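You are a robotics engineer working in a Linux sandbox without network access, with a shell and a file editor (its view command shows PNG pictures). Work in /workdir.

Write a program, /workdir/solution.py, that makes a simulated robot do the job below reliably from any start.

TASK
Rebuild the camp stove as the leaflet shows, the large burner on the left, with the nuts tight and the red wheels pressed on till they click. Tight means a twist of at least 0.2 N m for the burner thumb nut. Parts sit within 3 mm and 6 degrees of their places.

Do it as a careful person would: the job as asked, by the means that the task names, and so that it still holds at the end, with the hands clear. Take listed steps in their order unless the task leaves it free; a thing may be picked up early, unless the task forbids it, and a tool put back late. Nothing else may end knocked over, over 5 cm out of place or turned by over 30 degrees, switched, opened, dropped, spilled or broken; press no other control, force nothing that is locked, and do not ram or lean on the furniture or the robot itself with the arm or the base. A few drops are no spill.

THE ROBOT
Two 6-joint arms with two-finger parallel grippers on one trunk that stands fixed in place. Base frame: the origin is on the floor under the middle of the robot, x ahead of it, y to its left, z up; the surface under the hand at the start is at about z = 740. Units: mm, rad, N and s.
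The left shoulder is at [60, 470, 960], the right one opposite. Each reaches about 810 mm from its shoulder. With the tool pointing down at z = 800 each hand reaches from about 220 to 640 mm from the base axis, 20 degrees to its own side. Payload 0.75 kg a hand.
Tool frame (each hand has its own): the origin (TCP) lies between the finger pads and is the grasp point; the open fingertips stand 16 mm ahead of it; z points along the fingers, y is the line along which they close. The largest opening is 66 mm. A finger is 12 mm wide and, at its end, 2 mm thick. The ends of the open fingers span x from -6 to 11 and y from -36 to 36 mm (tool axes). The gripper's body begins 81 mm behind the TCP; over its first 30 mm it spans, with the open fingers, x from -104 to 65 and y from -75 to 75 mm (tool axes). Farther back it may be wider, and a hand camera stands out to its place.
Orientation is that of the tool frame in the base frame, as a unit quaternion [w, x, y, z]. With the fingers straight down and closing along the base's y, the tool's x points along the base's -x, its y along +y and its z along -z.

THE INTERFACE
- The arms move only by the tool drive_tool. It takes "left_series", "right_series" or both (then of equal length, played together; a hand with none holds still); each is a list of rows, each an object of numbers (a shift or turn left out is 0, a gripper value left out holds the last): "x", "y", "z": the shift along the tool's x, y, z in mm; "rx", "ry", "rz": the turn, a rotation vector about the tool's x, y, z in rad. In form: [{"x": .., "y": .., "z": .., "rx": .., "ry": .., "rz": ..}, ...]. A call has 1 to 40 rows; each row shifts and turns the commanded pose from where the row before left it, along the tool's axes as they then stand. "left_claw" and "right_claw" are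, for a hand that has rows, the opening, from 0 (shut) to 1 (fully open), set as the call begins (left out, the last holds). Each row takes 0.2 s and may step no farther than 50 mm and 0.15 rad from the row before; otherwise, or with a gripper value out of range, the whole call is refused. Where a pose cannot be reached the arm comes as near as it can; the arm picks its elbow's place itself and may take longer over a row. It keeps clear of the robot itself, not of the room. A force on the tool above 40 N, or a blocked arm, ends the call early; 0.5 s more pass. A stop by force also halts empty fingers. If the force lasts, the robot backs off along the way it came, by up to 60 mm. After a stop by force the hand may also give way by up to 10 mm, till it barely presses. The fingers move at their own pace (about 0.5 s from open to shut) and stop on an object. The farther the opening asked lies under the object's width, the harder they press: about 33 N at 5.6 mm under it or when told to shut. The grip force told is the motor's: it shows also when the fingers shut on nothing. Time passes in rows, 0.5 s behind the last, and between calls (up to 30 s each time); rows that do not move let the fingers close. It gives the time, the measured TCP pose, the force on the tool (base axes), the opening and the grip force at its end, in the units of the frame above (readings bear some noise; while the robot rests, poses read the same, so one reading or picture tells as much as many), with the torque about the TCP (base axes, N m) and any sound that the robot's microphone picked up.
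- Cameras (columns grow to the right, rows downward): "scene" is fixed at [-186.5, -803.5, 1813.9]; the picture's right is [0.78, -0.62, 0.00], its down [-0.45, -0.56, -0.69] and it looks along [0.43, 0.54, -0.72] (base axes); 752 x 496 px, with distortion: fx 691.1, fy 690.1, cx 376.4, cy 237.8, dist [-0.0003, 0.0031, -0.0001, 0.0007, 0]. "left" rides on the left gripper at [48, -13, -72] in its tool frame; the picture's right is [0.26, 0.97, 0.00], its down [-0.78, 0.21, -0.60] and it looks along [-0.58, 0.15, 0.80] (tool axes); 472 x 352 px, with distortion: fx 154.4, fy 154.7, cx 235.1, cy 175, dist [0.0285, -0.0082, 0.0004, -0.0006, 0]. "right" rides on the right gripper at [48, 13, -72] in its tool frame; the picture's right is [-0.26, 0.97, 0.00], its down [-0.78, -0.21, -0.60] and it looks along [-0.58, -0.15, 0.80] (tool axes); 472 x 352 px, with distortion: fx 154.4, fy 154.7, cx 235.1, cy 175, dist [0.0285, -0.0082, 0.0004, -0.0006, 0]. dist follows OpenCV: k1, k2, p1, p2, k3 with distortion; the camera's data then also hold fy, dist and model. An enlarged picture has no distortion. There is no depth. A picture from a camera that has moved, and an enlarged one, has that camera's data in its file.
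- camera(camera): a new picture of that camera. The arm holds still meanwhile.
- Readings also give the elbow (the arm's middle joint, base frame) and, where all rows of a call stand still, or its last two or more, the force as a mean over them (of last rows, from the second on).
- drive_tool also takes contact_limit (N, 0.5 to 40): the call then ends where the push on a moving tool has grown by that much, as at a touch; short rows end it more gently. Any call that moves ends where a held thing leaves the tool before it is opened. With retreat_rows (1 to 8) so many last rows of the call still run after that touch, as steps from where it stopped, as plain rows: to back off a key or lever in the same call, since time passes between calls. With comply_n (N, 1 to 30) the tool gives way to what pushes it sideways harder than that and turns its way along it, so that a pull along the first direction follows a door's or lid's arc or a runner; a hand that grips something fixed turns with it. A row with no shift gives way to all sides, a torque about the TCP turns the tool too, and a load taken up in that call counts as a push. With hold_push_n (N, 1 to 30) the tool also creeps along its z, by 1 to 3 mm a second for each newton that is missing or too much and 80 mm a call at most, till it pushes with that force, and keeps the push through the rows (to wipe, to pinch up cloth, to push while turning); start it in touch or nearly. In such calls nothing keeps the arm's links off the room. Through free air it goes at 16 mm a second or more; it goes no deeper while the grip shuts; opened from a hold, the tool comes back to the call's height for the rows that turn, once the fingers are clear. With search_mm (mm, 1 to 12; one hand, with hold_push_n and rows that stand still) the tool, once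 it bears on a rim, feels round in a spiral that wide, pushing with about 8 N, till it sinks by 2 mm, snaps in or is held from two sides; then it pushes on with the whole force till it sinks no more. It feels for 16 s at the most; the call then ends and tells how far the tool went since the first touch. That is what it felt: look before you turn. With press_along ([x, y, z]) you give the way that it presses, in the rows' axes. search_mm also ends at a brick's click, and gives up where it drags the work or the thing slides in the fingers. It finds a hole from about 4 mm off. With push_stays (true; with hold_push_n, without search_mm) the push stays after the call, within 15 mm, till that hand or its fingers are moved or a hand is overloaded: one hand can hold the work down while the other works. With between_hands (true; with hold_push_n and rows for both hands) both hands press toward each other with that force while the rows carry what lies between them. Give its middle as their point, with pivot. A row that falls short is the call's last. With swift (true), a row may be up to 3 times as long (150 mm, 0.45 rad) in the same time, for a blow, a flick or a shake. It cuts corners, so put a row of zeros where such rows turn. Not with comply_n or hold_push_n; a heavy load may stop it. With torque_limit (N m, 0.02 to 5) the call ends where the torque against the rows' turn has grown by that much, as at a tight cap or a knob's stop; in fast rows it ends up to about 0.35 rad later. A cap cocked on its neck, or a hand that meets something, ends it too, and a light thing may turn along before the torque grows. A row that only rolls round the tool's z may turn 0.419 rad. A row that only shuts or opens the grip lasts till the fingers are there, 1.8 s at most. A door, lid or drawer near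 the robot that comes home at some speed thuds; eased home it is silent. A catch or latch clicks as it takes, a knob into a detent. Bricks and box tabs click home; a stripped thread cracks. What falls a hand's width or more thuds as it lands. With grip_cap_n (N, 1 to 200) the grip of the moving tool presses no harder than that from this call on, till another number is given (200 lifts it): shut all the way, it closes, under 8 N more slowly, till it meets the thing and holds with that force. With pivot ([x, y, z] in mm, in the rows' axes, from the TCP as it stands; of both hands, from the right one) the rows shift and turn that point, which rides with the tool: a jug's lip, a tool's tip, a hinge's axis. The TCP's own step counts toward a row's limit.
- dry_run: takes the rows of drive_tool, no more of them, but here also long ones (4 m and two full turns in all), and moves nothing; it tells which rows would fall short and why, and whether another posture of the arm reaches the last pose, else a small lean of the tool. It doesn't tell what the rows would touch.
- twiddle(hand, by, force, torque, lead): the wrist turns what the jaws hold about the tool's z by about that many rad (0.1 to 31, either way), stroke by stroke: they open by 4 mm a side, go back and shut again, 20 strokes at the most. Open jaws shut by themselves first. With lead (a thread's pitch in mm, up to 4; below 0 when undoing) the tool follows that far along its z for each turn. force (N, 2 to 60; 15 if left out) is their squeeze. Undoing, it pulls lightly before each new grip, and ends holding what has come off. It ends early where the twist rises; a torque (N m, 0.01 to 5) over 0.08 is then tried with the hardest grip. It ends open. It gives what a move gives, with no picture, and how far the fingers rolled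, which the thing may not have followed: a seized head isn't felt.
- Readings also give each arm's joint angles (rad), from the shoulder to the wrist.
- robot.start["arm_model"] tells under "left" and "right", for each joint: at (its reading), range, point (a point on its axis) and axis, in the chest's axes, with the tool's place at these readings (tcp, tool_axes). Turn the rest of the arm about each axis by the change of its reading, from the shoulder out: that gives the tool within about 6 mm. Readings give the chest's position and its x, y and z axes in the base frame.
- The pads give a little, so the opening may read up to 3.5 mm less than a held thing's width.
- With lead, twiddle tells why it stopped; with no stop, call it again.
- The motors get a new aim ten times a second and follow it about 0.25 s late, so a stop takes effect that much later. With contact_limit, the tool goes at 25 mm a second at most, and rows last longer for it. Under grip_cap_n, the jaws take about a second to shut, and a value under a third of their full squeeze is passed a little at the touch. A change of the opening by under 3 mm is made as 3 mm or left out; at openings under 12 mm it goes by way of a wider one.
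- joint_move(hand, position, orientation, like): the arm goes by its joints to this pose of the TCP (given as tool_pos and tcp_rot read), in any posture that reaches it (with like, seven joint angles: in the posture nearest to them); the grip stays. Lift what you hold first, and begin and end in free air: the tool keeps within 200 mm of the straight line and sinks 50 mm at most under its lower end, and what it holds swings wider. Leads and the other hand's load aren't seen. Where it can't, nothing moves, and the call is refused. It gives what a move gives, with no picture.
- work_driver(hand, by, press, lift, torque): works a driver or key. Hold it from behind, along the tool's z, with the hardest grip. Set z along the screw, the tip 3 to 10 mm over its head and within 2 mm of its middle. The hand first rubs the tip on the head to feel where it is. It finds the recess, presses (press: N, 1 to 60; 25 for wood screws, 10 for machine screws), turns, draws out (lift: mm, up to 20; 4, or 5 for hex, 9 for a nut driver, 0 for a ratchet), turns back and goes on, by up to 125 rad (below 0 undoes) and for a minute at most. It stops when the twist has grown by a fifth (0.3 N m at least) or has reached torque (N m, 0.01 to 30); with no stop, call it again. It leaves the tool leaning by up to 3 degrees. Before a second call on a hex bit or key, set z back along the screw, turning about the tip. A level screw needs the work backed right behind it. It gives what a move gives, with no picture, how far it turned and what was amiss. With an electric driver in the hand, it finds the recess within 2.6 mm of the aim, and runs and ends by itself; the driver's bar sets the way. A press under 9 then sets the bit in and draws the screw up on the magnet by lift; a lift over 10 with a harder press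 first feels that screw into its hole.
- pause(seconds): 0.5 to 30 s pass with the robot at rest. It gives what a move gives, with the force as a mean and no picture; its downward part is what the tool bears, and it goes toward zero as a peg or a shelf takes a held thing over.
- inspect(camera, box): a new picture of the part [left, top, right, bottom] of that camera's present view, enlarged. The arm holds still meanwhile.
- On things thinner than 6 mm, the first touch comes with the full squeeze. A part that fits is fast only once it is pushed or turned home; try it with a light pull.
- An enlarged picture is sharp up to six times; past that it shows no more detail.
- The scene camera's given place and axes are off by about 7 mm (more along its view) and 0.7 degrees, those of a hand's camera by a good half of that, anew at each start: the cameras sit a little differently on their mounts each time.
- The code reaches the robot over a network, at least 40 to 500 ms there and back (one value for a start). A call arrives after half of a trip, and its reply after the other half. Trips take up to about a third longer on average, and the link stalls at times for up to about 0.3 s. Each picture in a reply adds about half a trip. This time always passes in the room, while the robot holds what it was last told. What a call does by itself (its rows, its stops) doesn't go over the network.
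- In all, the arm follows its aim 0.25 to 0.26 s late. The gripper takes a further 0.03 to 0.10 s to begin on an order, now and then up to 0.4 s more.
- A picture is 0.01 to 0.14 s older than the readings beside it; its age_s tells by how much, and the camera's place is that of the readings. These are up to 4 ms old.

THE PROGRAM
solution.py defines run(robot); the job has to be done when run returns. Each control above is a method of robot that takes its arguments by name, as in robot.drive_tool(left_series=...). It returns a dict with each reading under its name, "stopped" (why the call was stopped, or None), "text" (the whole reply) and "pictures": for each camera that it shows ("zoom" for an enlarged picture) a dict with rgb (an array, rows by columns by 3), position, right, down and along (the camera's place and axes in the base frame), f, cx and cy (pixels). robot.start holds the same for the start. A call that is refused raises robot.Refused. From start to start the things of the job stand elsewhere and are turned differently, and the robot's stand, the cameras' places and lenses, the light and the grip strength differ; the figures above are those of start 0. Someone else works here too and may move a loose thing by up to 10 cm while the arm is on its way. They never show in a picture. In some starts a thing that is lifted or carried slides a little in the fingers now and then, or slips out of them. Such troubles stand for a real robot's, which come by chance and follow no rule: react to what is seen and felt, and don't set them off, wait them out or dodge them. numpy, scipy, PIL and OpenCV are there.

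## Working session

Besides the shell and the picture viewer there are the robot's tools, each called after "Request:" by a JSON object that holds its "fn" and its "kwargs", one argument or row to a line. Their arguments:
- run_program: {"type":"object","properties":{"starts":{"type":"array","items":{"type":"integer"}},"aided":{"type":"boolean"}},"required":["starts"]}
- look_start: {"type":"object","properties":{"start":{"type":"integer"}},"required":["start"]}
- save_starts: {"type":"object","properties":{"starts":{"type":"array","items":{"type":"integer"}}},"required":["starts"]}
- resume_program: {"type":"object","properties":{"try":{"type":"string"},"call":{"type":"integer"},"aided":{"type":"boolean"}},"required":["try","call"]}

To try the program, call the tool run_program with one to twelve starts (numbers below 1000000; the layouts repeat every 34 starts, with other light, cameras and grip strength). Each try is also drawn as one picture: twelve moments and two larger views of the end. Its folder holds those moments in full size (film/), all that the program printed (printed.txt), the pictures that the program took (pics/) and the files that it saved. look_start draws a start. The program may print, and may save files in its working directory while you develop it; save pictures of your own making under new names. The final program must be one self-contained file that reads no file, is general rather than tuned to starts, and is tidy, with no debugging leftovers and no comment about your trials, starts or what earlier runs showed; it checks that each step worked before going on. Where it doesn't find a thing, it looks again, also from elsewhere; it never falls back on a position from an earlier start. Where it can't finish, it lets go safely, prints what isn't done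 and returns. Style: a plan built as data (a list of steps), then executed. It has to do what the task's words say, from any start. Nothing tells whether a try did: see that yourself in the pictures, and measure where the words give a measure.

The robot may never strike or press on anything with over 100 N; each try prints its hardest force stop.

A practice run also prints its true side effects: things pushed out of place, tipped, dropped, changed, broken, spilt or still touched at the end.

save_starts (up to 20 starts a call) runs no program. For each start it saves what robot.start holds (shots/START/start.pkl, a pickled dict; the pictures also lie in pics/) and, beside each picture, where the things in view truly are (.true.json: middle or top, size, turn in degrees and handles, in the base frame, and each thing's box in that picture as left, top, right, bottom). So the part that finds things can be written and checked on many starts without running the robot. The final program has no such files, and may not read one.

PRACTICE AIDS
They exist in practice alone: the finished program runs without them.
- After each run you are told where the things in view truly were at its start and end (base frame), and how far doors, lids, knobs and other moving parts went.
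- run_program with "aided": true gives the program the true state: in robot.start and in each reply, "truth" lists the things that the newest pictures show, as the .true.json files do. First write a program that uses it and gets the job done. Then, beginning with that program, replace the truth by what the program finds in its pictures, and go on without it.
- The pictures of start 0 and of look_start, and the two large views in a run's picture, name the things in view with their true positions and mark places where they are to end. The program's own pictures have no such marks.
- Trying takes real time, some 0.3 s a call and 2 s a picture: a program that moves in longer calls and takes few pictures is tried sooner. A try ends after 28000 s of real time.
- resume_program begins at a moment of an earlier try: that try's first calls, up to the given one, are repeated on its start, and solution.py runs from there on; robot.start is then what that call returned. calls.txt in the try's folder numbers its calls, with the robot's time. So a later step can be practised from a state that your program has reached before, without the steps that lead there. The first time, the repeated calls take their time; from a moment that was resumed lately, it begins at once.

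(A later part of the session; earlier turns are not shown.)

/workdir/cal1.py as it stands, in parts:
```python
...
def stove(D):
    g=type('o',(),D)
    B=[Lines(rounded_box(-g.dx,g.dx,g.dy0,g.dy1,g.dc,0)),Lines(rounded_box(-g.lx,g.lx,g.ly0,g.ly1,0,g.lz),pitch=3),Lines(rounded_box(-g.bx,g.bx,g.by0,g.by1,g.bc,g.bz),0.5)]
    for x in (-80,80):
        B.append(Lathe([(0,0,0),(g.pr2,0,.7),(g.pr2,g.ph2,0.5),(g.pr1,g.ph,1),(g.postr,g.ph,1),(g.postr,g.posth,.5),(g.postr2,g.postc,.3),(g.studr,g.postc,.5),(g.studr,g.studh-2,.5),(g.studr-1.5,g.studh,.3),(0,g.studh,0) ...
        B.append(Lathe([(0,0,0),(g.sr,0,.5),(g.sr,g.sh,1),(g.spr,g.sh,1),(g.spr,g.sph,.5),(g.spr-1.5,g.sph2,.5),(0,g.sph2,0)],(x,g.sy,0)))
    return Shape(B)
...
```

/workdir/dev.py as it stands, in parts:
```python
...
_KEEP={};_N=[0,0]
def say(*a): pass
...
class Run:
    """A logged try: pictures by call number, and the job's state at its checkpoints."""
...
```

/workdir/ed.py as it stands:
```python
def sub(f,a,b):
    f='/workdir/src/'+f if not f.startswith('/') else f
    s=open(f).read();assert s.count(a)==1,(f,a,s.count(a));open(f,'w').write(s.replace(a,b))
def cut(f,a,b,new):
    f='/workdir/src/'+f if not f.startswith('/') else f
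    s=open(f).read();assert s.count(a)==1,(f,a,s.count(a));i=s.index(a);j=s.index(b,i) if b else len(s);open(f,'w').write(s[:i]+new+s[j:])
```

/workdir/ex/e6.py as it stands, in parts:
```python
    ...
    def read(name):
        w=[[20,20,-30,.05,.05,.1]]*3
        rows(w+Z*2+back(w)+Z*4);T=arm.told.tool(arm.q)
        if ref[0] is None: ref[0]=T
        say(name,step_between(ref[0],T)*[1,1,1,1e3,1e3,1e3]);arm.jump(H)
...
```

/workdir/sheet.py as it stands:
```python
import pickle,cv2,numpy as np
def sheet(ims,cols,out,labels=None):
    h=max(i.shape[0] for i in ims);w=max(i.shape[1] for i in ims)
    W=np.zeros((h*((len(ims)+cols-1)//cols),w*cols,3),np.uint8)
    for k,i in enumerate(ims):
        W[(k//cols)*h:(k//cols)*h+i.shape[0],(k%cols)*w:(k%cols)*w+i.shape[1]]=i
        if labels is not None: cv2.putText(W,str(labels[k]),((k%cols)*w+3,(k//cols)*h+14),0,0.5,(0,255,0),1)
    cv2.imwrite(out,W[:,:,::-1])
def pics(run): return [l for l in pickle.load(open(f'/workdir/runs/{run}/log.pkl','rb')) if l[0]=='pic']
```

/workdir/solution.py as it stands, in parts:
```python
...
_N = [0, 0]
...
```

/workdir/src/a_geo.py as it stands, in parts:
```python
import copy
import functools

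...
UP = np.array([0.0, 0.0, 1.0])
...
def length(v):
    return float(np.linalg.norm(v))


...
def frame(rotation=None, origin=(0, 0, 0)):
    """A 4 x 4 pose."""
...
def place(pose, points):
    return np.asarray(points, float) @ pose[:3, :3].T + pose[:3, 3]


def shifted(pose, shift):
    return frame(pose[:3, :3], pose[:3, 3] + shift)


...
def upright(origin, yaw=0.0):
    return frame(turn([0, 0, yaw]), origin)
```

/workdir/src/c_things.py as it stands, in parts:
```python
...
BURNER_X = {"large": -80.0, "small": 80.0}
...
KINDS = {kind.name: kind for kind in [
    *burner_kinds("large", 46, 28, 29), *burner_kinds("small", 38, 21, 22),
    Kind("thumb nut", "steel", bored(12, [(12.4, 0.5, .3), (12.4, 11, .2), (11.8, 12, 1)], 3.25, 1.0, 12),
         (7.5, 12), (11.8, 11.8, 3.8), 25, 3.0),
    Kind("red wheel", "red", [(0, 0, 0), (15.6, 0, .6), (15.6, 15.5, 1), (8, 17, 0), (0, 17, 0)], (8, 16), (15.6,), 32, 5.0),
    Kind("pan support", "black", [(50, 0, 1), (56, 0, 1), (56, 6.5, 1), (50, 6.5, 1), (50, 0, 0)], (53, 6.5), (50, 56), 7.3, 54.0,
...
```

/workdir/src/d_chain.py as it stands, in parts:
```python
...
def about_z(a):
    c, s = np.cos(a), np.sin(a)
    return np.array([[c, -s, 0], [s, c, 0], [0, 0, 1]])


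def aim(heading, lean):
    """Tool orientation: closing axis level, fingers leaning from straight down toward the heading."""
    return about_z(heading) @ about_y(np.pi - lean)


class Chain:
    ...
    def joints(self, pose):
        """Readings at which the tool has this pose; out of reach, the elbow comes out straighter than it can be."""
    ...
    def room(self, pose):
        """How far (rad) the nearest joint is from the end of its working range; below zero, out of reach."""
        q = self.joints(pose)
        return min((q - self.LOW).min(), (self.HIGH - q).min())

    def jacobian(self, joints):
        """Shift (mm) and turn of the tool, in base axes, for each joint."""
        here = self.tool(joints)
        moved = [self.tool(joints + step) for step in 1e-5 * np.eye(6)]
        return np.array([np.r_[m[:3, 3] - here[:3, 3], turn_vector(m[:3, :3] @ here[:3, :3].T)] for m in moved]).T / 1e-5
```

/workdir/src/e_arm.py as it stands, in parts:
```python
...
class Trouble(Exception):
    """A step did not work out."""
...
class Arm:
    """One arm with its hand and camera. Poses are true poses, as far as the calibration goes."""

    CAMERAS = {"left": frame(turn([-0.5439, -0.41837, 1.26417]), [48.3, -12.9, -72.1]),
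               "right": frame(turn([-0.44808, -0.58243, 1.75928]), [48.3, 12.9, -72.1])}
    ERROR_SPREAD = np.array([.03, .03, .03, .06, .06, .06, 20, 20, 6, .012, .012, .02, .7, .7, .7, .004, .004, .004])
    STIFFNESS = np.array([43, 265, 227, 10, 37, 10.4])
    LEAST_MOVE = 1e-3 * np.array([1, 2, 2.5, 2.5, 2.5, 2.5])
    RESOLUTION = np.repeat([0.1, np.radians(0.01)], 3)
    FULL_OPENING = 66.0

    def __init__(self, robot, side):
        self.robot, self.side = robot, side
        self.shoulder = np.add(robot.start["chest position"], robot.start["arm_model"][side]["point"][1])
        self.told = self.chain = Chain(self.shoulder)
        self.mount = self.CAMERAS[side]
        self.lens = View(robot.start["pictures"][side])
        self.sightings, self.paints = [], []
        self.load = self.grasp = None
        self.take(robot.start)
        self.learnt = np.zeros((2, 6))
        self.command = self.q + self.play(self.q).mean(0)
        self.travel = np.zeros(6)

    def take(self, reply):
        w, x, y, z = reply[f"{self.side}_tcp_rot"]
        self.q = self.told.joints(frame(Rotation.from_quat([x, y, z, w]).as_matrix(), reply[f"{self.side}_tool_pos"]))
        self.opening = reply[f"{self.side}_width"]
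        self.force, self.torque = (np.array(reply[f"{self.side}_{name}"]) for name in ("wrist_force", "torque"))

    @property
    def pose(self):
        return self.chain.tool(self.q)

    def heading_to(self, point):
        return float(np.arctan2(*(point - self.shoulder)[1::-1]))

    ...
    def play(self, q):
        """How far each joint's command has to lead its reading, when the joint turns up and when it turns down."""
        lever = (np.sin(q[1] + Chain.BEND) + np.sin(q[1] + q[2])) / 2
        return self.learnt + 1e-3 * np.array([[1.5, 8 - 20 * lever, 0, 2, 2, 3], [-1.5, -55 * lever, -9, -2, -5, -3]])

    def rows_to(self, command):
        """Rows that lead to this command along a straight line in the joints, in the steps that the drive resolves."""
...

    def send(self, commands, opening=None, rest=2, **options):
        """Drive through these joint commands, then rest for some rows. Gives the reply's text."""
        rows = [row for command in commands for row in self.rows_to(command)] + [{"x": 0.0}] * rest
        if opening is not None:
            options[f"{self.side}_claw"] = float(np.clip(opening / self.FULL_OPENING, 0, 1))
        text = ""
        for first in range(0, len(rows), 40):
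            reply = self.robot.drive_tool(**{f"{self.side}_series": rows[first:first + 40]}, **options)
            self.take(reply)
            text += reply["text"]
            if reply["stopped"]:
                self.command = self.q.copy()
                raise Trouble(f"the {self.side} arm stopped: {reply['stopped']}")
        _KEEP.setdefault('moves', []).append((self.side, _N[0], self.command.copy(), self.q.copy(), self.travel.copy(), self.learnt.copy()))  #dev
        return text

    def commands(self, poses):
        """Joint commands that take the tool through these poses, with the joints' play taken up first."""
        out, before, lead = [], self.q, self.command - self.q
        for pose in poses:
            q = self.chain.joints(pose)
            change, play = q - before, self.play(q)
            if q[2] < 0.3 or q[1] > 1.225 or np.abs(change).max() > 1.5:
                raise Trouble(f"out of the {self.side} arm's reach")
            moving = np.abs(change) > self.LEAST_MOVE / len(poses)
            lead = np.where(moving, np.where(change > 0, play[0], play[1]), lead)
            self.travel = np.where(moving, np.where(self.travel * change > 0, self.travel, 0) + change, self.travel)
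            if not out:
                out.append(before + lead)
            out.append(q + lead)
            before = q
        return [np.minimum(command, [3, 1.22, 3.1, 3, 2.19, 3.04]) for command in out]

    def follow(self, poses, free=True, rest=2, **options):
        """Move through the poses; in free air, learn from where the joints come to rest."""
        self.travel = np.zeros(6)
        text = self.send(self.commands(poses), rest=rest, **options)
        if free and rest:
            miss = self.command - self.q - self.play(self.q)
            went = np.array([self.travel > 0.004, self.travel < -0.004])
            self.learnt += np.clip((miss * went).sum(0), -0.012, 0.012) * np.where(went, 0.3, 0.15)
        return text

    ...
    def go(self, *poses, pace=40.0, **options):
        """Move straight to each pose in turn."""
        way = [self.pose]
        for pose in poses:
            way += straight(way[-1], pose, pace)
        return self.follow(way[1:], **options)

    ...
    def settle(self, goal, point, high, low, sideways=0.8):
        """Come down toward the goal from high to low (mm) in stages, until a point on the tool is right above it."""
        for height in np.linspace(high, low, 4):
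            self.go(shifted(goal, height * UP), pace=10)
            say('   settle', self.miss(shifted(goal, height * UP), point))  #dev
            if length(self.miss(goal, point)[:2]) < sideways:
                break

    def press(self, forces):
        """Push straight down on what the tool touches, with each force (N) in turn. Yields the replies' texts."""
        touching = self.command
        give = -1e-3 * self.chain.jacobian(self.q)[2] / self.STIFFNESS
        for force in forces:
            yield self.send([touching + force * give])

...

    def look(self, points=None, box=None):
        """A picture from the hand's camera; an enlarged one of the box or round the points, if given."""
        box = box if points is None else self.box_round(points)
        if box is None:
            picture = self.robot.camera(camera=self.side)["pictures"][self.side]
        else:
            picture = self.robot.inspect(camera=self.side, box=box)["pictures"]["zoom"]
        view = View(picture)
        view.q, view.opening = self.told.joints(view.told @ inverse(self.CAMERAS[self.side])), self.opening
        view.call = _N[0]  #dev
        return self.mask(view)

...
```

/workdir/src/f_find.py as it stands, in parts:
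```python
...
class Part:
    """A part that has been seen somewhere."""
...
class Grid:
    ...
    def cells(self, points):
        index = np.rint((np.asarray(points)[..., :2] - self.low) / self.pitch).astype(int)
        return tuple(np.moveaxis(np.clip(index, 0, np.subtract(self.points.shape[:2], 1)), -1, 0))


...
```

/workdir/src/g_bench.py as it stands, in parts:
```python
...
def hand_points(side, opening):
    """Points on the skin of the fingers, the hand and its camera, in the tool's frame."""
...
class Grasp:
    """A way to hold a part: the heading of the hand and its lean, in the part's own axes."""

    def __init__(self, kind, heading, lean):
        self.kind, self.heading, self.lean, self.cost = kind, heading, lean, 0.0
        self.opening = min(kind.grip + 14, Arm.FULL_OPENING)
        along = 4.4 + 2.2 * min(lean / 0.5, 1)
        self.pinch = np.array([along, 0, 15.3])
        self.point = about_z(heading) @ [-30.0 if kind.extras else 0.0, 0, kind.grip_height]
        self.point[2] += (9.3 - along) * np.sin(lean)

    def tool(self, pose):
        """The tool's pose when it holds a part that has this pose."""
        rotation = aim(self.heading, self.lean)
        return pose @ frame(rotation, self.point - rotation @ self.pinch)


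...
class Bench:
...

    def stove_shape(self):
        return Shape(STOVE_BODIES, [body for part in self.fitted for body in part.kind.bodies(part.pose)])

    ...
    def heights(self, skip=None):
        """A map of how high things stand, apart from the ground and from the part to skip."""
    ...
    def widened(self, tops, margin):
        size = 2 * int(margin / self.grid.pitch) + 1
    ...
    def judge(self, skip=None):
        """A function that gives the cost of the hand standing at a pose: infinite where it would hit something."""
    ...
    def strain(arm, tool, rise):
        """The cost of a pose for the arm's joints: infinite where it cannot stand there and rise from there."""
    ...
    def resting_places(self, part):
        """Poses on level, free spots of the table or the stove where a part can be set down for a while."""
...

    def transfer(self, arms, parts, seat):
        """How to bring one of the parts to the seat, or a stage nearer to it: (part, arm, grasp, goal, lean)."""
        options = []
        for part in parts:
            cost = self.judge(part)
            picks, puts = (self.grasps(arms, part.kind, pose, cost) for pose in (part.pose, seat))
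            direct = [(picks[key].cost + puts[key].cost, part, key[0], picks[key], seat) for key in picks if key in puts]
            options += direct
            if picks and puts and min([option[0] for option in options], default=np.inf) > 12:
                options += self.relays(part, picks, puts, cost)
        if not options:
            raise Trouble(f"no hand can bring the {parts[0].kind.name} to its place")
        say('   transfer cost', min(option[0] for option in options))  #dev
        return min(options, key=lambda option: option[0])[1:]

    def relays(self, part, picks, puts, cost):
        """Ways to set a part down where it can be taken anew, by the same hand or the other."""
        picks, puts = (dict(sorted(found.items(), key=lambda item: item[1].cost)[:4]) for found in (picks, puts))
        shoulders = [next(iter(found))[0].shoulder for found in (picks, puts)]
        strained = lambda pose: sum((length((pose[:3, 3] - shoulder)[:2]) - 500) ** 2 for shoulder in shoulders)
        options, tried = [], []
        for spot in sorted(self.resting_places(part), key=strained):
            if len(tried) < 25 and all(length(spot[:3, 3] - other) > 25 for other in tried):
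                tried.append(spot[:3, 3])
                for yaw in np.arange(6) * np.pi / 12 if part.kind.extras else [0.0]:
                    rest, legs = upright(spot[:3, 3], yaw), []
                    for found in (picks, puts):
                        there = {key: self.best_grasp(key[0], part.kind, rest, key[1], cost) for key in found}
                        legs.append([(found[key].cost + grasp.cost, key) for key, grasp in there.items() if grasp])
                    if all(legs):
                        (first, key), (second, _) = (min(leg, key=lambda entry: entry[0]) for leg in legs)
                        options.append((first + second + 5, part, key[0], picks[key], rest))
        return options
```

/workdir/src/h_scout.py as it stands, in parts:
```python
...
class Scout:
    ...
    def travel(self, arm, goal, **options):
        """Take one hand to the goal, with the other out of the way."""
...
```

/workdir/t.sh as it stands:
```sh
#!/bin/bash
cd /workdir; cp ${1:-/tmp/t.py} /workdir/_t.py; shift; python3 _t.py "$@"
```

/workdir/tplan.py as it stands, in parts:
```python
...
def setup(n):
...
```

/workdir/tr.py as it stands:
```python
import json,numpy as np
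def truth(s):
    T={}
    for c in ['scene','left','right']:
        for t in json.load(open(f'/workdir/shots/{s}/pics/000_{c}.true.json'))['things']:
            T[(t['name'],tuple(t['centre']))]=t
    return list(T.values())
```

```bash
cd /workdir; cat > /tmp/t.py <<'EOF'
from tplan import *
for n,name,s in ((11,'small dish',1),(21,'small dish',1),(28,'large dish',0)):
    r,A,b=setup(n);a=A[s];p=[p for p in b.loose if p.kind.name==name][0]
    h0=a.heading_to(p.middle);H=b.heights(p);maps={m:b.widened(H,m) for m in (1,3,5,7,9,11,15)}
    for label,back,z,op,rolls in (('pinch 3.5',-2,3.5,41,[0]),('pinch 7',-2,7,41,[0]),('bore',4,9,0,np.arange(-.5,.51,.1)),('hubtop',13,12,0,np.arange(-.5,.51,.1)),('floor',None,3,0,np.arange(-.5,.51,.1))):
      P=hand_points(a.side,op);res=[]
      for lean in np.arange(.3,.9,.025):
        for dh in np.arange(-.6,.61,.1):
          for roll in rolls:
           for off in ([0] if back is not None else np.arange(-1.2,1.3,.3)):
            R=aim(h0+dh,lean)@about_z(roll);bk=back if back is not None else p.kind.radius-11
            pt=p.pose[:3,3]+about_z(h0+off)@[-bk,0,z];T=frame(R,pt-R@[9.3,0,15.3]);room=a.chain.room(T)
            if room<0: continue
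            W=place(T,P);cells=b.grid.cells(W);c=max(min(m,(W[:,2]-t[cells]).min()) for m,t in maps.items())
            res.append((room,c,lean,dh,roll,off))
      res=np.array(res)
      print(n,label,*[f'| room>{m}: {res[res[:,0]>m][res[res[:,0]>m][:,1].argmax()][1:]}' for m in (0,.03,.06) if (res[:,0]>m).any()])
EOF
./t.sh
```

```text
11 pinch 3.5 | room>0: [-6.78  0.8   0.1   0.    0.  ]
11 pinch 7 | room>0: [-3.28  0.8   0.1   0.    0.  ] | room>0.03: [-4.88  0.83  0.1   0.    0.  ]
11 bore | room>0: [8.26 0.88 0.4  0.5  0.  ] | room>0.03: [5.   0.85 0.3  0.4  0.  ] | room>0.06: [-0.41  0.9   0.3  -0.5   0.  ]
11 hubtop | room>0: [12.4  0.8  0.5 -0.3  0. ] | room>0.03: [11.    0.88  0.5  -0.5   0.  ] | room>0.06: [ 7.04  0.85  0.4  -0.4   0.  ]
11 floor | room>0: [15.    0.68  0.4  -0.3   0.6 ] | room>0.03: [15.    0.73  0.4  -0.3   0.6 ] | room>0.06: [15.    0.83  0.4  -0.    0.6 ]
21 pinch 3.5 | room>0: [ 1.74  0.55 -0.1   0.    0.  ] | room>0.03: [-0.36  0.58 -0.    0.    0.  ] | room>0.06: [-4.64  0.63 -0.1   0.    0.  ]
21 pinch 7 | room>0: [ 5.24  0.55 -0.1   0.    0.  ] | room>0.03: [ 3.14  0.58 -0.1   0.    0.  ] | room>0.06: [ 1.01  0.6  -0.    0.    0.  ]
21 bore | room>0: [14.42  0.5  -0.    0.4   0.  ] | room>0.03: [11.97  0.55  0.1   0.5   0.  ] | room>0.06: [11.    0.55 -0.    0.5   0.  ]
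21 hubtop | room>0: [15.    0.45 -0.    0.4   0.  ] | room>0.03: [13.5   0.48  0.1   0.5   0.  ] | room>0.06: [12.59  0.5   0.1   0.5   0.  ]
21 floor | room>0: [13.28  0.45  0.1   0.5   0.9 ] | room>0.03: [11.51  0.48  0.1   0.5   0.9 ] | room>0.06: [ 9.7  0.5 -0.   0.5  0.9]
28 pinch 3.5 | room>0: [-4.64  0.63 -0.    0.    0.  ] | room>0.03: [-8.76  0.68 -0.1   0.    0.  ] | room>0.06: [-11.25   0.7   -0.     0.     0.  ]
28 pinch 7 | room>0: [ 0.06  0.63 -0.1   0.    0.  ] | room>0.03: [-3.32  0.65 -0.    0.    0.  ] | room>0.06: [-6.55  0.7  -0.1   0.    0.  ]
28 bore | room>0: [10.07  0.73 -0.5   0.1   0.  ] | room>0.03: [ 9.    0.78 -0.5  -0.    0.  ] | room>0.06: [ 5.3   0.75 -0.4   0.2   0.  ]
28 hubtop | room>0: [15.    0.53 -0.1  -0.5   0.  ] | room>0.03: [14.7   0.55 -0.1  -0.5   0.  ] | room>0.06: [13.06  0.58 -0.1  -0.5   0.  ]
28 floor | room>0: [15.    0.63 -0.4  -0.   -1.2 ] | room>0.03: [15.   0.7 -0.4 -0.3 -1.2] | room>0.06: [12.33  0.68 -0.3  -0.1  -1.2 ]
```

```bash
cd /workdir; cat > /tmp/t.py <<'EOF'
from dev import *
r=Run('022')
print({k:v for k,v in r.C[74][2].items() if k not in('text',) and not k.startswith('left')})
EOF
./t.sh; grep -E "seated|lowered|close look|in hand" runs/012_start3/printed.txt | cut -c1-150
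```

```text
{'stopped': None, 'clock': 1061.7, 'right_tool_pos': [390.8, -104.0, 826.0], 'right_tcp_rot': [0.055, -0.393, 0.918, 0.027], 'right_wrist_force': [1.4, 1.4, 6.5], 'right_mean force': [2.66, 2.06, 6.68], 'right_torque': [0.16, -0.06, 0.03], 'right_width': 0.0, 'right_gripper_force': 25.4, 'right_joint angles': [0.834, 0.572, 0.0, 1.545, 0.005, 0.904, 0.023], 'right_elbow': [203.0, -313.1, 1180.1], "right joints allow a turn about the tool's z of": [2.967, -2.967], 'chest position': [-0.2, 0.1, 960.2], 'chest axes': [[1.0, 0.0, 0.0], [0.0, 1.0, -0.0001], [0.0, 0.0001, 1.0]], 'heard': 'snap', 'pictures': {}}
[69 0s]   close look large dish 0.75 [552.6  210.54 754.22] [ 0.57 -0.14  0.01] 1.45
[77 0s]   in hand 0.63 251 [ 1.15  0.1   0.05  0.6  -0.14  0.  ] 33.10
[83 158s]   lowered [-0.34 -0.59  1.41] [ 5.  -3.5  6.3] 33.10
[87 0s]   seated 0.64 322 [-0.57 -0.79 -0.11 -1.01  0.21 -0.14]
[90 0s]   close look small dish 0.73 [299.24  -7.8  746.76] [-0.09  0.35  0.54] 0.20
[92 0s]   close look small dish 0.77 [299.34  -7.86 746.87] [ 0.11 -0.05  0.1 ] 0.27
[99 0s]   in hand 0.65 231 [-0.08 -0.13 -0.76 -0.24 -1.02 -0.01] 31.90
[105 200s]   lowered [ 0.1  -0.73  0.49] [3.  2.9 3.5] 31.90
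[109 0s]   seated 0.52 273 [-1.06  1.39  1.74  7.85  6.99  0.03]
[112 0s]   close look large ribbed ring 0.58 [404.98 189.13 753.49] [0.55 0.2  0.64] 0.44
[120 0s]   in hand 0.58 201 [ 1.34 -0.02 -0.85  0.48 -0.07 -0.  ] 54.30
[126 239s]   lowered [-0.38 -1.    0.98] [ 2.4 -1.5  5.7] 54.30
[130 0s]   seated 0.40 220 [-0.58 -1.38  1.35 -0.74  0.56 -0.05]
[133 0s]   close look small ribbed ring 0.54 [ 505.64 -286.91  752.59] [-0.42  0.3   1.63] 0.47
[142 0s]   in hand 0.67 202 [ 0.35  0.06 -0.52  0.03  0.02  0.  ] 40.70
[148 278s]   lowered [ 0.24 -1.19  0.87] [3.3 2.5 3.9] 40.70
[152 0s]   seated 0.43 215 [-0.16  1.39 -0.36  9.03  4.85  0.03]
[155 0s]   close look large plain ring 0.60 [316.05 184.9  751.11] [ 0.51  0.1  -1.13] 0.80
[165 0s]   in hand 0.57 185 [ 0.9   0.09  1.27 -0.71  0.96 -0.  ] 54.70
[169 317s]   lowered [ 0.33 -1.    0.45] [ 2.2 -1.   6.6] 54.70
[173 0s]   seated 0.61 230 [-0.56 -0.54 -0.2   0.22 -0.41 -0.06]
[176 0s]   close look small plain ring 0.70 [ 297.89 -126.04  742.31] [ 0.35  1.23 -1.05] 0.10
[178 0s]   close look small plain ring 0.69 [ 297.29 -126.2   742.73] [-0.6  -0.15  0.43] 0.33
[180 0s]   close look small plain ring 0.70 [ 297.82 -125.92  742.39] [ 0.52  0.28 -0.35] 0.35
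[188 0s]   in hand 0.63 193 [-0.78 -0.08  1.12  0.6   0.48 -0.  ] 40.30
[193 363s]   lowered [0.67 0.77 2.48] [ 2.5 -0.5  5.5] 39.90
[197 0s]   seated 0.66 225 [-0.02 -0.42 -0.4  -1.31 -0.18  0.  ]
[200 0s]   close look large ribbed ring 0.54 [428.42 288.33 752.95] [ 0.09 -0.58  0.31] 0.11
[211 0s]   in hand 0.61 197 [ 0.09  0.07 -0.03 -0.08 -0.13 -0.  ] 53.60
[216 404s]   lowered [-0.2  -0.38  0.8 ] [ 5.7 -5.2 10.8] 53.60
[220 0s]   seated 0.51 219 [-0.5  -0.5   1.39  2.37  0.02 -0.03]
[223 0s]   close look small ribbed ring 0.70 [ 380.72 -262.9   752.9 ] [-0.16  0.48  1.39] 0.26
[231 0s]   in hand 0.67 198 [-0.23  0.09 -0.91 -0.01  0.09 -0.  ] 40.30
[236 439s]   lowered [1.01 1.18 4.23] [0.9 0.1 5.2] 40.30
[240 0s]   seated 0.57 215 [-1.65  2.75 -2.88 13.11  6.11 -0.05]
[243 0s]   close look large plate 0.76 [302.74  90.12 743.69] [ 0.79 -0.59 -0.79] 0.38
[253 0s]   in hand 0.68 180 [ 1.37  0.17  0.09 -0.17 -0.29 -0.  ] 56.60
[256 476s]   lowered [ 0.11 -0.19  1.82] [ 2.6 -4.2  2. ] 56.60
[260 0s]   seated 0.70 210 [-0.85 -0.22  0.1  -2.2   0.78 -0.06]
[263 0s]   close look small plate 0.71 [ 304.36 -195.97  748.48] [ 0.32  0.85 -0.38] 13.40
[272 0s]   in hand 0.63 156 [-0.06 -0.23 -0.35 -0.37  0.01 -0.  ] 42.90
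[278 515s]   lowered [2.02 0.43 2.8 ] [-0.4  0.4  4.1] 42.90
[282 0s]   seated 0.70 189 [-0.62  1.14 -0.93  0.48 -0.02 -0.  ]
```

```bash
cd /workdir; cat > /tmp/t.py <<'EOF'
from ed import *
sub('a_geo.py','import copy\n','import collections\nimport copy\n')
# ---- arm
sub('e_arm.py','self.sightings, self.paints = [], []','self.sightings, self.paints, self.sounds = [], [], []')
sub('e_arm.py','''        self.opening = reply[f"{self.side}_width"]
        self.force, self.torque = (np.array(reply[f"{self.side}_{name}"]) for name in ("wrist_force", "torque"))
''','''        self.opening, self.angles = reply[f"{self.side}_width"], reply[f"{self.side}_joint angles"]
        self.twist = -self.told.tool(self.q)[:3, 2] @ reply[f"{self.side}_torque"] - self.ROLL_FRICTION
        self.force = np.array(reply[f"{self.side}_wrist_force"])  #dev
        if reply.get("heard"):
            self.sounds.append(str(reply["heard"]))
            say('  HEARD', reply["heard"])  #dev
''')
sub('e_arm.py','''    FULL_OPENING = 66.0
''','''    ROLL_FRICTION = 0.035
    FULL_OPENING = 66.0
''')
cut('e_arm.py','    def send(','    def commands(','''    def send(self, commands, opening=None, rest=2):
        """Drive through these joint commands, then rest for some rows."""
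        rows = [row for command in commands for row in self.rows_to(command)] + [{"x": 0.0}] * rest
        claw = {} if opening is None else {f"{self.side}_claw": float(np.clip(opening / self.FULL_OPENING, 0, 1))}
        for first in range(0, len(rows), 40):
            try:
                reply = self.robot.drive_tool(**{f"{self.side}_series": rows[first:first + 40]}, **claw)
                self.take(reply)
            except self.robot.Refused as refusal:
                reply = {"stopped": refusal}
            if reply["stopped"]:
                self.command = self.q.copy()
                raise Trouble(f"the {self.side} arm stopped: {reply['stopped']}")
        _KEEP.setdefault('moves', []).append((self.side, _N[0], self.command.copy(), self.q.copy(), self.travel.copy(), self.learnt.copy(), self.load and self.load.kind.name, rest))  #dev

''')
cut('e_arm.py','    def follow(','    def go(','''    def follow(self, poses, free=True, rest=2, opening=None):
        """Move through the poses; in free air, learn from where the joints come to rest."""
        self.travel = np.zeros(6)
        self.send(self.commands(poses), opening, rest)
        _KEEP.setdefault('free', {})[_N[0]] = free  #dev
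        if free and rest:
            miss = self.command - self.q - self.play(self.q)
            went = np.array([self.travel > 0.004, self.travel < -0.004])
            self.learnt += np.clip((miss * went).sum(0), -0.012, 0.012) * np.where(went, 0.3, 0.15)

    def jump(self, pose):
        """Go to a pose in open air by the joints; afterwards the command is exactly known."""
        command = self.chain.joints(pose)
        told = self.told.tool(command)
        x, y, z, w = Rotation.from_matrix(told[:3, :3]).as_quat().tolist()
        try:
            reply = self.robot.joint_move(hand=self.side, position=told[:3, 3].tolist(), orientation=[w, x, y, z],
                                          like=list(self.angles))
        except self.robot.Refused:
            say('  JUMP REFUSED')  #dev
            return self.go(pose)
        self.take(reply)
        self.command = self.q.copy() if reply["stopped"] else command

''')
sub('e_arm.py','        return self.follow(way[1:], **options)','        self.follow(way[1:], **options)')
cut('e_arm.py','    def press(','    def look(','''    def bear_down(self, force):
        """Push straight down on what the tool touches by so many more newtons."""
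        self.send([self.command - 1e-3 * force * self.chain.jacobian(self.q)[2] / self.STIFFNESS])

    def grip(self, opening):
        self.send([], opening, rest=3)

''')
sub('e_arm.py',"            say('   settle', self.miss(shifted(goal, height * UP), point))  #dev\n","            _KEEP.setdefault('settle', []).append((_N[0], self.miss(shifted(goal, height * UP), point)))  #dev\n")
# ---- bench
sub('g_bench.py','''    def __init__(self, kind, heading, lean):
        self.kind, self.heading, self.lean, self.cost = kind, heading, lean, 0.0
''','''    def __init__(self, kind, heading, lean):
        self.heading, self.lean, self.cost = heading, lean, 0.0
        self.rotation = aim(heading, lean)
''')
sub('g_bench.py','''        rotation = aim(self.heading, self.lean)
        return pose @ frame(rotation, self.point - rotation @ self.pinch)
''','''        return pose @ frame(self.rotation, self.point - self.rotation @ self.pinch)


class Hook(Grasp):
    """A way to drag a part: with the shut fingertips in its bore, and the hand rolled clear of what is near."""

    def __init__(self, kind, heading, lean, roll):
        super().__init__(kind, heading, lean)
        self.rotation = self.rotation @ about_z(roll)
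        self.opening, self.pinch = 0.0, np.array([9.3, 0, 15.3])
        self.point = about_z(heading) @ [-2.0, 0, kind.height - 3.5]
''')
cut('g_bench.py','    def transfer(','    def relays(','''    def transfer(self, arms, parts, seat):
        """How to bring one of the parts to the seat, or a stage nearer to it: (part, arm, grasp, goal)."""
        options = []
        for part in parts:
            cost = self.judge(part)
            picks, puts = (self.grasps(arms, part.kind, pose, cost) for pose in (part.pose, seat))
            direct = [(picks[key].cost + puts[key].cost, part, key[0], picks[key], seat) for key in picks if key in puts]
            options += direct
            if picks and puts and min([option[0] for option in options], default=np.inf) > 12:
                options += self.relays(part, picks, puts, cost)
            if not part.kind.extras and min([grasp.cost for grasp in picks.values()], default=np.inf) > 10:
                options += self.drags(arms, part, cost)
        if not options:
            raise Trouble(f"no hand can bring the {parts[0].kind.name} to its place")
        say('   transfer cost', min(option[0] for option in options))  #dev
        return min(options, key=lambda option: option[0])[1:]

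''')
s=open('src/g_bench.py').read()
s+='''
    def drags(self, arms, part, cost):
        """Ways to drag a part that is hard to grasp to a spot where it is easier."""
        arm = min(arms, key=lambda arm: length(part.middle - arm.shoulder))
        points, start = hand_points(arm.side, 0.0), upright(part.pose[:3, 3])
        hooks = [Hook(part.kind, arm.heading_to(part.middle) + turned, lean, roll) for lean in np.arange(0, 0.91, 0.05)
                 for turned in np.arange(-6, 7) * 0.1 for roll in np.arange(-2, 3) * 0.22]
        rate = lambda hook, pose: self.strain(arm, hook.tool(pose), 65) + cost(hook.tool(pose), points)
        hooks = sorted(hooks, key=lambda hook: rate(hook, start))[:10]
        blocked = self.widened(self.heights(part), part.kind.radius + 2) > start[2, 3] + 1
        options, tried = [], []
        for spot in self.resting_places(part):
            way = spot[:3, 3] - start[:3, 3]
            if length(way) < 110 and abs(way[2]) < 4 and all(length(way - other) > 18 for other in tried):
                stages = [shifted(start, share * way * [1, 1, 0]) for share in np.linspace(0, 1, 5)]
                if any(blocked[self.grid.cells(stage[:3, 3])] for stage in stages[1:]):
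                    continue
                tried.append(way)
                toil = [max(rate(hook, stage) for stage in stages) for hook in hooks]
                picks = self.grasps([arm], part.kind, spot, cost) if min(toil) < np.inf else {}
                if picks:
                    total = 0.5 * min(toil) + 2 * min(grasp.cost for grasp in picks.values()) + length(way) / 40 + 6
                    options.append((total, part, arm, hooks[np.argmin(toil)], stages[-1]))
        return options

    def sweep(self, arms, kind, pose, step):
        """The arm and the grasps, step (rad) apart, of the best clockwise stroke round a part."""
        cost, options = self.judge(), []
        for arm in arms:
            for lean in self.LEANS:
                headings = arm.heading_to(pose[:3, 3]) - np.arange(-1.5, 1.51, step)
                grasps = [Grasp(kind, heading, lean) for heading in headings]
                toil = [self.strain(arm, grasp.tool(pose), 30) + lean ** 2 for grasp in grasps]
                toil = np.array([value + cost(grasp.tool(pose), hand_points(arm.side, grasp.opening))
                                 if value < np.inf else value for value, grasp in zip(toil, grasps)])
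                for limit in (2, 5, 10, 20):
                    ends = np.flatnonzero(np.diff(np.r_[0, toil < limit, 0])).reshape(-1, 2)
                    options += [(toil[a:b].max() + 8 / ((b - a - 1) * step), arm, grasps[a:b])
                                for a, b in ends if (b - a) * step > 0.5]
        if not options:
            raise Trouble(f"no hand can turn the {kind.name}")
        return min(options, key=lambda option: option[0])[1:]
'''
open('src/g_bench.py','w').write(s)
sub('g_bench.py','''    def stove_shape(self):''','''    def missing(self):
        """How many parts of each kind are neither fitted nor known to lie somewhere."""
        counts = {kind: kind.count - sum(part.kind is kind for part in self.loose + self.fitted)
                  for kind in KINDS.values()}
        return {kind: count for kind, count in counts.items() if count > 0}

    def stove_shape(self):''')
EOF
./t.sh
cat > /tmp/t.py <<'EOF'
from tplan import *
for n,name in ((11,'small dish'),(21,'small dish'),(28,'large dish'),(28,'small dish')):
    r,A,b=setup(n);p=[p for p in b.loose if p.kind.name==name][0];T=b.stove@upright([BURNER_X[name[:5]],0,5.4])
    for _ in range(3):
        t0=time.time();_,a,g,goal=b.transfer(A,[p],T)
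        print(n,name,type(g).__name__,a.side,g.lean,g.heading-a.heading_to(p.middle),g.cost,b.strain(a,g.tool(p.pose),65),b.judge(p)(g.tool(p.pose),hand_points(a.side,g.opening)),goal[:3,3]-p.pose[:3,3],time.time()-t0)
        if goal is T: break
        p.pose=goal
k=KINDS['thumb nut']
for n in range(34):
    r,A,b=setup(n);b.loose=[p for p in b.loose if p.kind.count==2 and 'ring' not in p.kind.name]
    b.fitted=[Part(KINDS[s+' plate'],upright([x,0,41.4])) for s,x in BURNER_X.items()]
    out=[]
    for x in(-80,80):
        T=b.stove@upright([x,0,49.4]);a,G=b.sweep(A,k,T,0.06);out.append(f'{a.side[0]} lean {G[0].lean} {G[0].heading-G[-1].heading:.2f} room {min(a.chain.room(g.tool(T)) for g in G):.2f}')
    print(n,out)
EOF
./t.sh
```

```text
11 small dish Hook right 0.8500000000000001 0.30000000000000004 0.0 4.217206105601677 1.9 [-33. -79.   0.] 1.2641346454620361
11 small dish Grasp right 0.5 0.06675378275230154 0.25214839117770355 0.00214839117770357 0.0 [-120.   125.    52.9] 0.17177748680114746
21 small dish Hook right 0.55 0.0 0.0 2.1227894285738222 0.4 [  -6. -108.    0.] 0.9880461692810059
21 small dish Grasp right 0.42 0.5062543281985578 0.39216207737369835 0.2157620773736984 0.0 [-140.   105.    52.9] 0.17368721961975098
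28 large dish Hook left 0.7000000000000001 -0.4 0.0 3.0524089268493535 0.4 [ 1. 97.  0.] 1.4070262908935547
28 large dish Grasp left 0.42 5.956775121003417 0.44948002928782815 0.27308002928782815 0.0 [-150.   -95.    52.9] 0.21123766899108887
28 small dish Grasp right 0.42 -0.09539887816792098 0.6441373037263376 0.0677373037263376 0.4 [-150.    43.    52.9] 0.2000577449798584
0 ['l lean 0.15 2.64 room 0.17', 'r lean 0.56 1.20 room 0.18']
1 ['r lean 0.0 1.08 room 0.18', 'r lean 0.0 1.08 room 0.18']
2 ['l lean 0.0 2.64 room 0.16', 'r lean 0.0 2.58 room 0.18']
3 ['l lean 0.56 1.38 room 0.17', 'r lean 0.0 2.64 room 0.19']
4 ['r lean 0.62 1.32 room 0.12', 'r lean 0.15 2.58 room 0.21']
5 ['l lean 0.62 1.02 room 0.16', 'r lean 0.5 1.26 room 0.19']
6 ['l lean 0.3 3.00 room 0.23', 'l lean 0.8 1.32 room 0.11']
7 ['l lean 0.56 1.38 room 0.17', 'r lean 0.0 2.64 room 0.19']
8 ['l lean 0.56 1.32 room 0.18', 'r lean 0.62 1.08 room 0.16']
9 ['l lean 0.56 1.38 room 0.17', 'r lean 0.0 2.64 room 0.19']Traceback (most recent call last):
  File "/workdir/_t.py", line 15, in <module>
    T=b.stove@upright([x,0,49.4]);a,G=b.sweep(A,k,T,0.06);out.append(f'{a.side[0]} lean {G[0].lean} {G[0].heading-G[-1].heading:.2f} room {min(a.chain.room(g.tool(T)) for g in G):.2f}')
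                                      ~~~~~~~^^^^^^^^^^^^
  File "/workdir/src/g_bench.py", line 273, in sweep
    raise Trouble(f"no hand can turn the {kind.name}")
dev.Trouble: no hand can turn the thumb nut
```

```bash
cd /workdir; ls; wc -l src/*.py; cat build.py; cat wrap.py; cat ed.py; cat t.sh
```

```text
_t.py
ba.py
build.py
cal1.py
cal2.py
cal3.py
cal4.py
cal5.py
cal6.py
cal7.py
dev.py
ed.py
ex
exp.py
fing.py
jn.py
jn2.py
kin.py
kp.py
lib0.py
mkcache.py
mont.py
old
pics
prof.py
runs
sheet.py
shots
solution.py
src
start0
t.sh
tdiag.py
tfind.py
tplan.py
tr.py
wrap.py
zs.py
   84 src/a_geo.py
  308 src/b_view.py
  112 src/c_things.py
   62 src/d_chain.py
  240 src/e_arm.py
  120 src/f_find.py
  274 src/g_bench.py
  149 src/h_scout.py
  138 src/i_job.py
   13 src/z_run.py
 1500 total
import sys,glob,re,pickle
# build.py [dev|final|main.py] [RUN CALL]
mode=sys.argv[1] if len(sys.argv)>1 else 'dev'
src=''.join(open(f).read() for f in sorted(glob.glob('/workdir/src/[a-y]_*.py')))
if mode=='final':
    src+=open('/workdir/src/z_run.py').read()
    src=''.join(l for l in src.splitlines(True) if not l.rstrip().endswith('#dev'))
else:
    src+=open('/workdir/src/z_run.py' if mode=='dev' else mode).read()+open('/workdir/wrap.py').read()
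    if len(sys.argv)>2:
        C,K=pickle.load(open(glob.glob(f'/workdir/runs/{sys.argv[2]}*')[0]+'/log.pkl','rb'))
        st={k:v for k,v in C[0][2].items() if k!='truth'}
        src+=f'_RESUME = ({pickle.dumps(st)!r}, {K["states"][int(sys.argv[3])]!r})\n'
compile(src,'solution.py','exec')
open('/workdir/solution.py','w').write(src)
print(len(src.splitlines()),'lines')


# ---- development wrapper
import pickle as _pickle, time as _time, traceback as _traceback
class _Log:
    def __init__(s, robot):
        s._r = robot; s.Refused = robot.Refused; s.start = robot.start; s.calls = []
        if _RESUME:
            s.start = _pickle.loads(_RESUME[0])
            for p in s.start['pictures'].values(): p['rgb'] = np.zeros((352, 472, 3), np.uint8)
        s.calls.append(('start', {}, s._bare(s.start), 0))
    def _bare(s, r):
        return {k: ({c: {a: b for a, b in p.items() if a != 'rgb'} for c, p in v.items()} if k == 'pictures' else v) for k, v in r.items()}
    def __getattr__(s, name):
        def call(**k):
            try:
                r = getattr(s._r, name)(**k)
            except s.Refused as e:
                s.calls.append((name, k, ('refused', str(e)), _time.process_time())); raise
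            s.calls.append((name, k, s._bare(r), _time.process_time())); _N[0] = len(s.calls) - 1; _N[1] = r.get('clock', _N[1])
            return r
        return call
_N = [0, 0]
_KEEP = {}
def say(*a):
    with np.printoptions(suppress=True, precision=2, linewidth=200):
        print(f'[{_N[0]} {_N[1]:.0f}s]', *[f'{x:.2f}' if isinstance(x, float) else x for x in a])
_run = run
def run(robot):
    log = _Log(robot)
    try:
        _run(log)
    except Exception:
        print(_traceback.format_exc())
    finally:
        if type(robot).__name__ != 'Replay':
            _pickle.dump((log.calls, _KEEP), open('log.pkl', 'wb'))
def _state(job):
    P = lambda ps: [(p.kind.name, p.pose, p.score) for p in ps]
    b = job.bench
    return dict(arms=[dict({k: getattr(a, k) for k in ('mount', 'sightings', 'paints', 'learnt', 'command', 'q')}, errors=a.chain.errors) for a in job.arms],
                stove=b.stove, leaflet=b.leaflet, loose=P(b.loose), fitted=P(b.fitted), tp=b.table_points, wood=np.packbits(b.ground() > 744), seen=np.packbits(b.seen > 0))
def checkpoint(job):
    _KEEP.setdefault('states', {})[_N[0]] = _pickle.dumps(_state(job)); say('checkpoint', len(job.bench.fitted))
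def restore(job, s):
    s = _pickle.loads(s); b = job.bench; P = lambda ps: [Part(KINDS[n], p, c) for n, p, c in ps]
    for a, d in zip(job.arms, s['arms']):
        a.chain = Chain(a.shoulder, d.pop('errors')); a.__dict__.update(d)
    b.stove, b.leaflet, b.loose, b.fitted, b.table_points = s['stove'], s['leaflet'], P(s['loose']), P(s['fitted']), s['tp']
    U = lambda x: np.unpackbits(x)[:b.wood.size].reshape(b.wood.shape).astype(np.float32)
    b.wood, b.seen = U(s['wood']), U(s['seen'])
_RESUME = None
def resumed(job):
    if _RESUME: restore(job, _RESUME[1])
    return bool(_RESUME)
def sub(f,a,b):
    f='/workdir/src/'+f if not f.startswith('/') else f
    s=open(f).read();assert s.count(a)==1,(f,a,s.count(a));open(f,'w').write(s.replace(a,b))
def cut(f,a,b,new):
    f='/workdir/src/'+f if not f.startswith('/') else f
    s=open(f).read();assert s.count(a)==1,(f,a,s.count(a));i=s.index(a);j=s.index(b,i) if b else len(s);open(f,'w').write(s[:i]+new+s[j:])
#!/bin/bash
cd /workdir; cp ${1:-/tmp/t.py} /workdir/_t.py; shift; python3 _t.py "$@"
```

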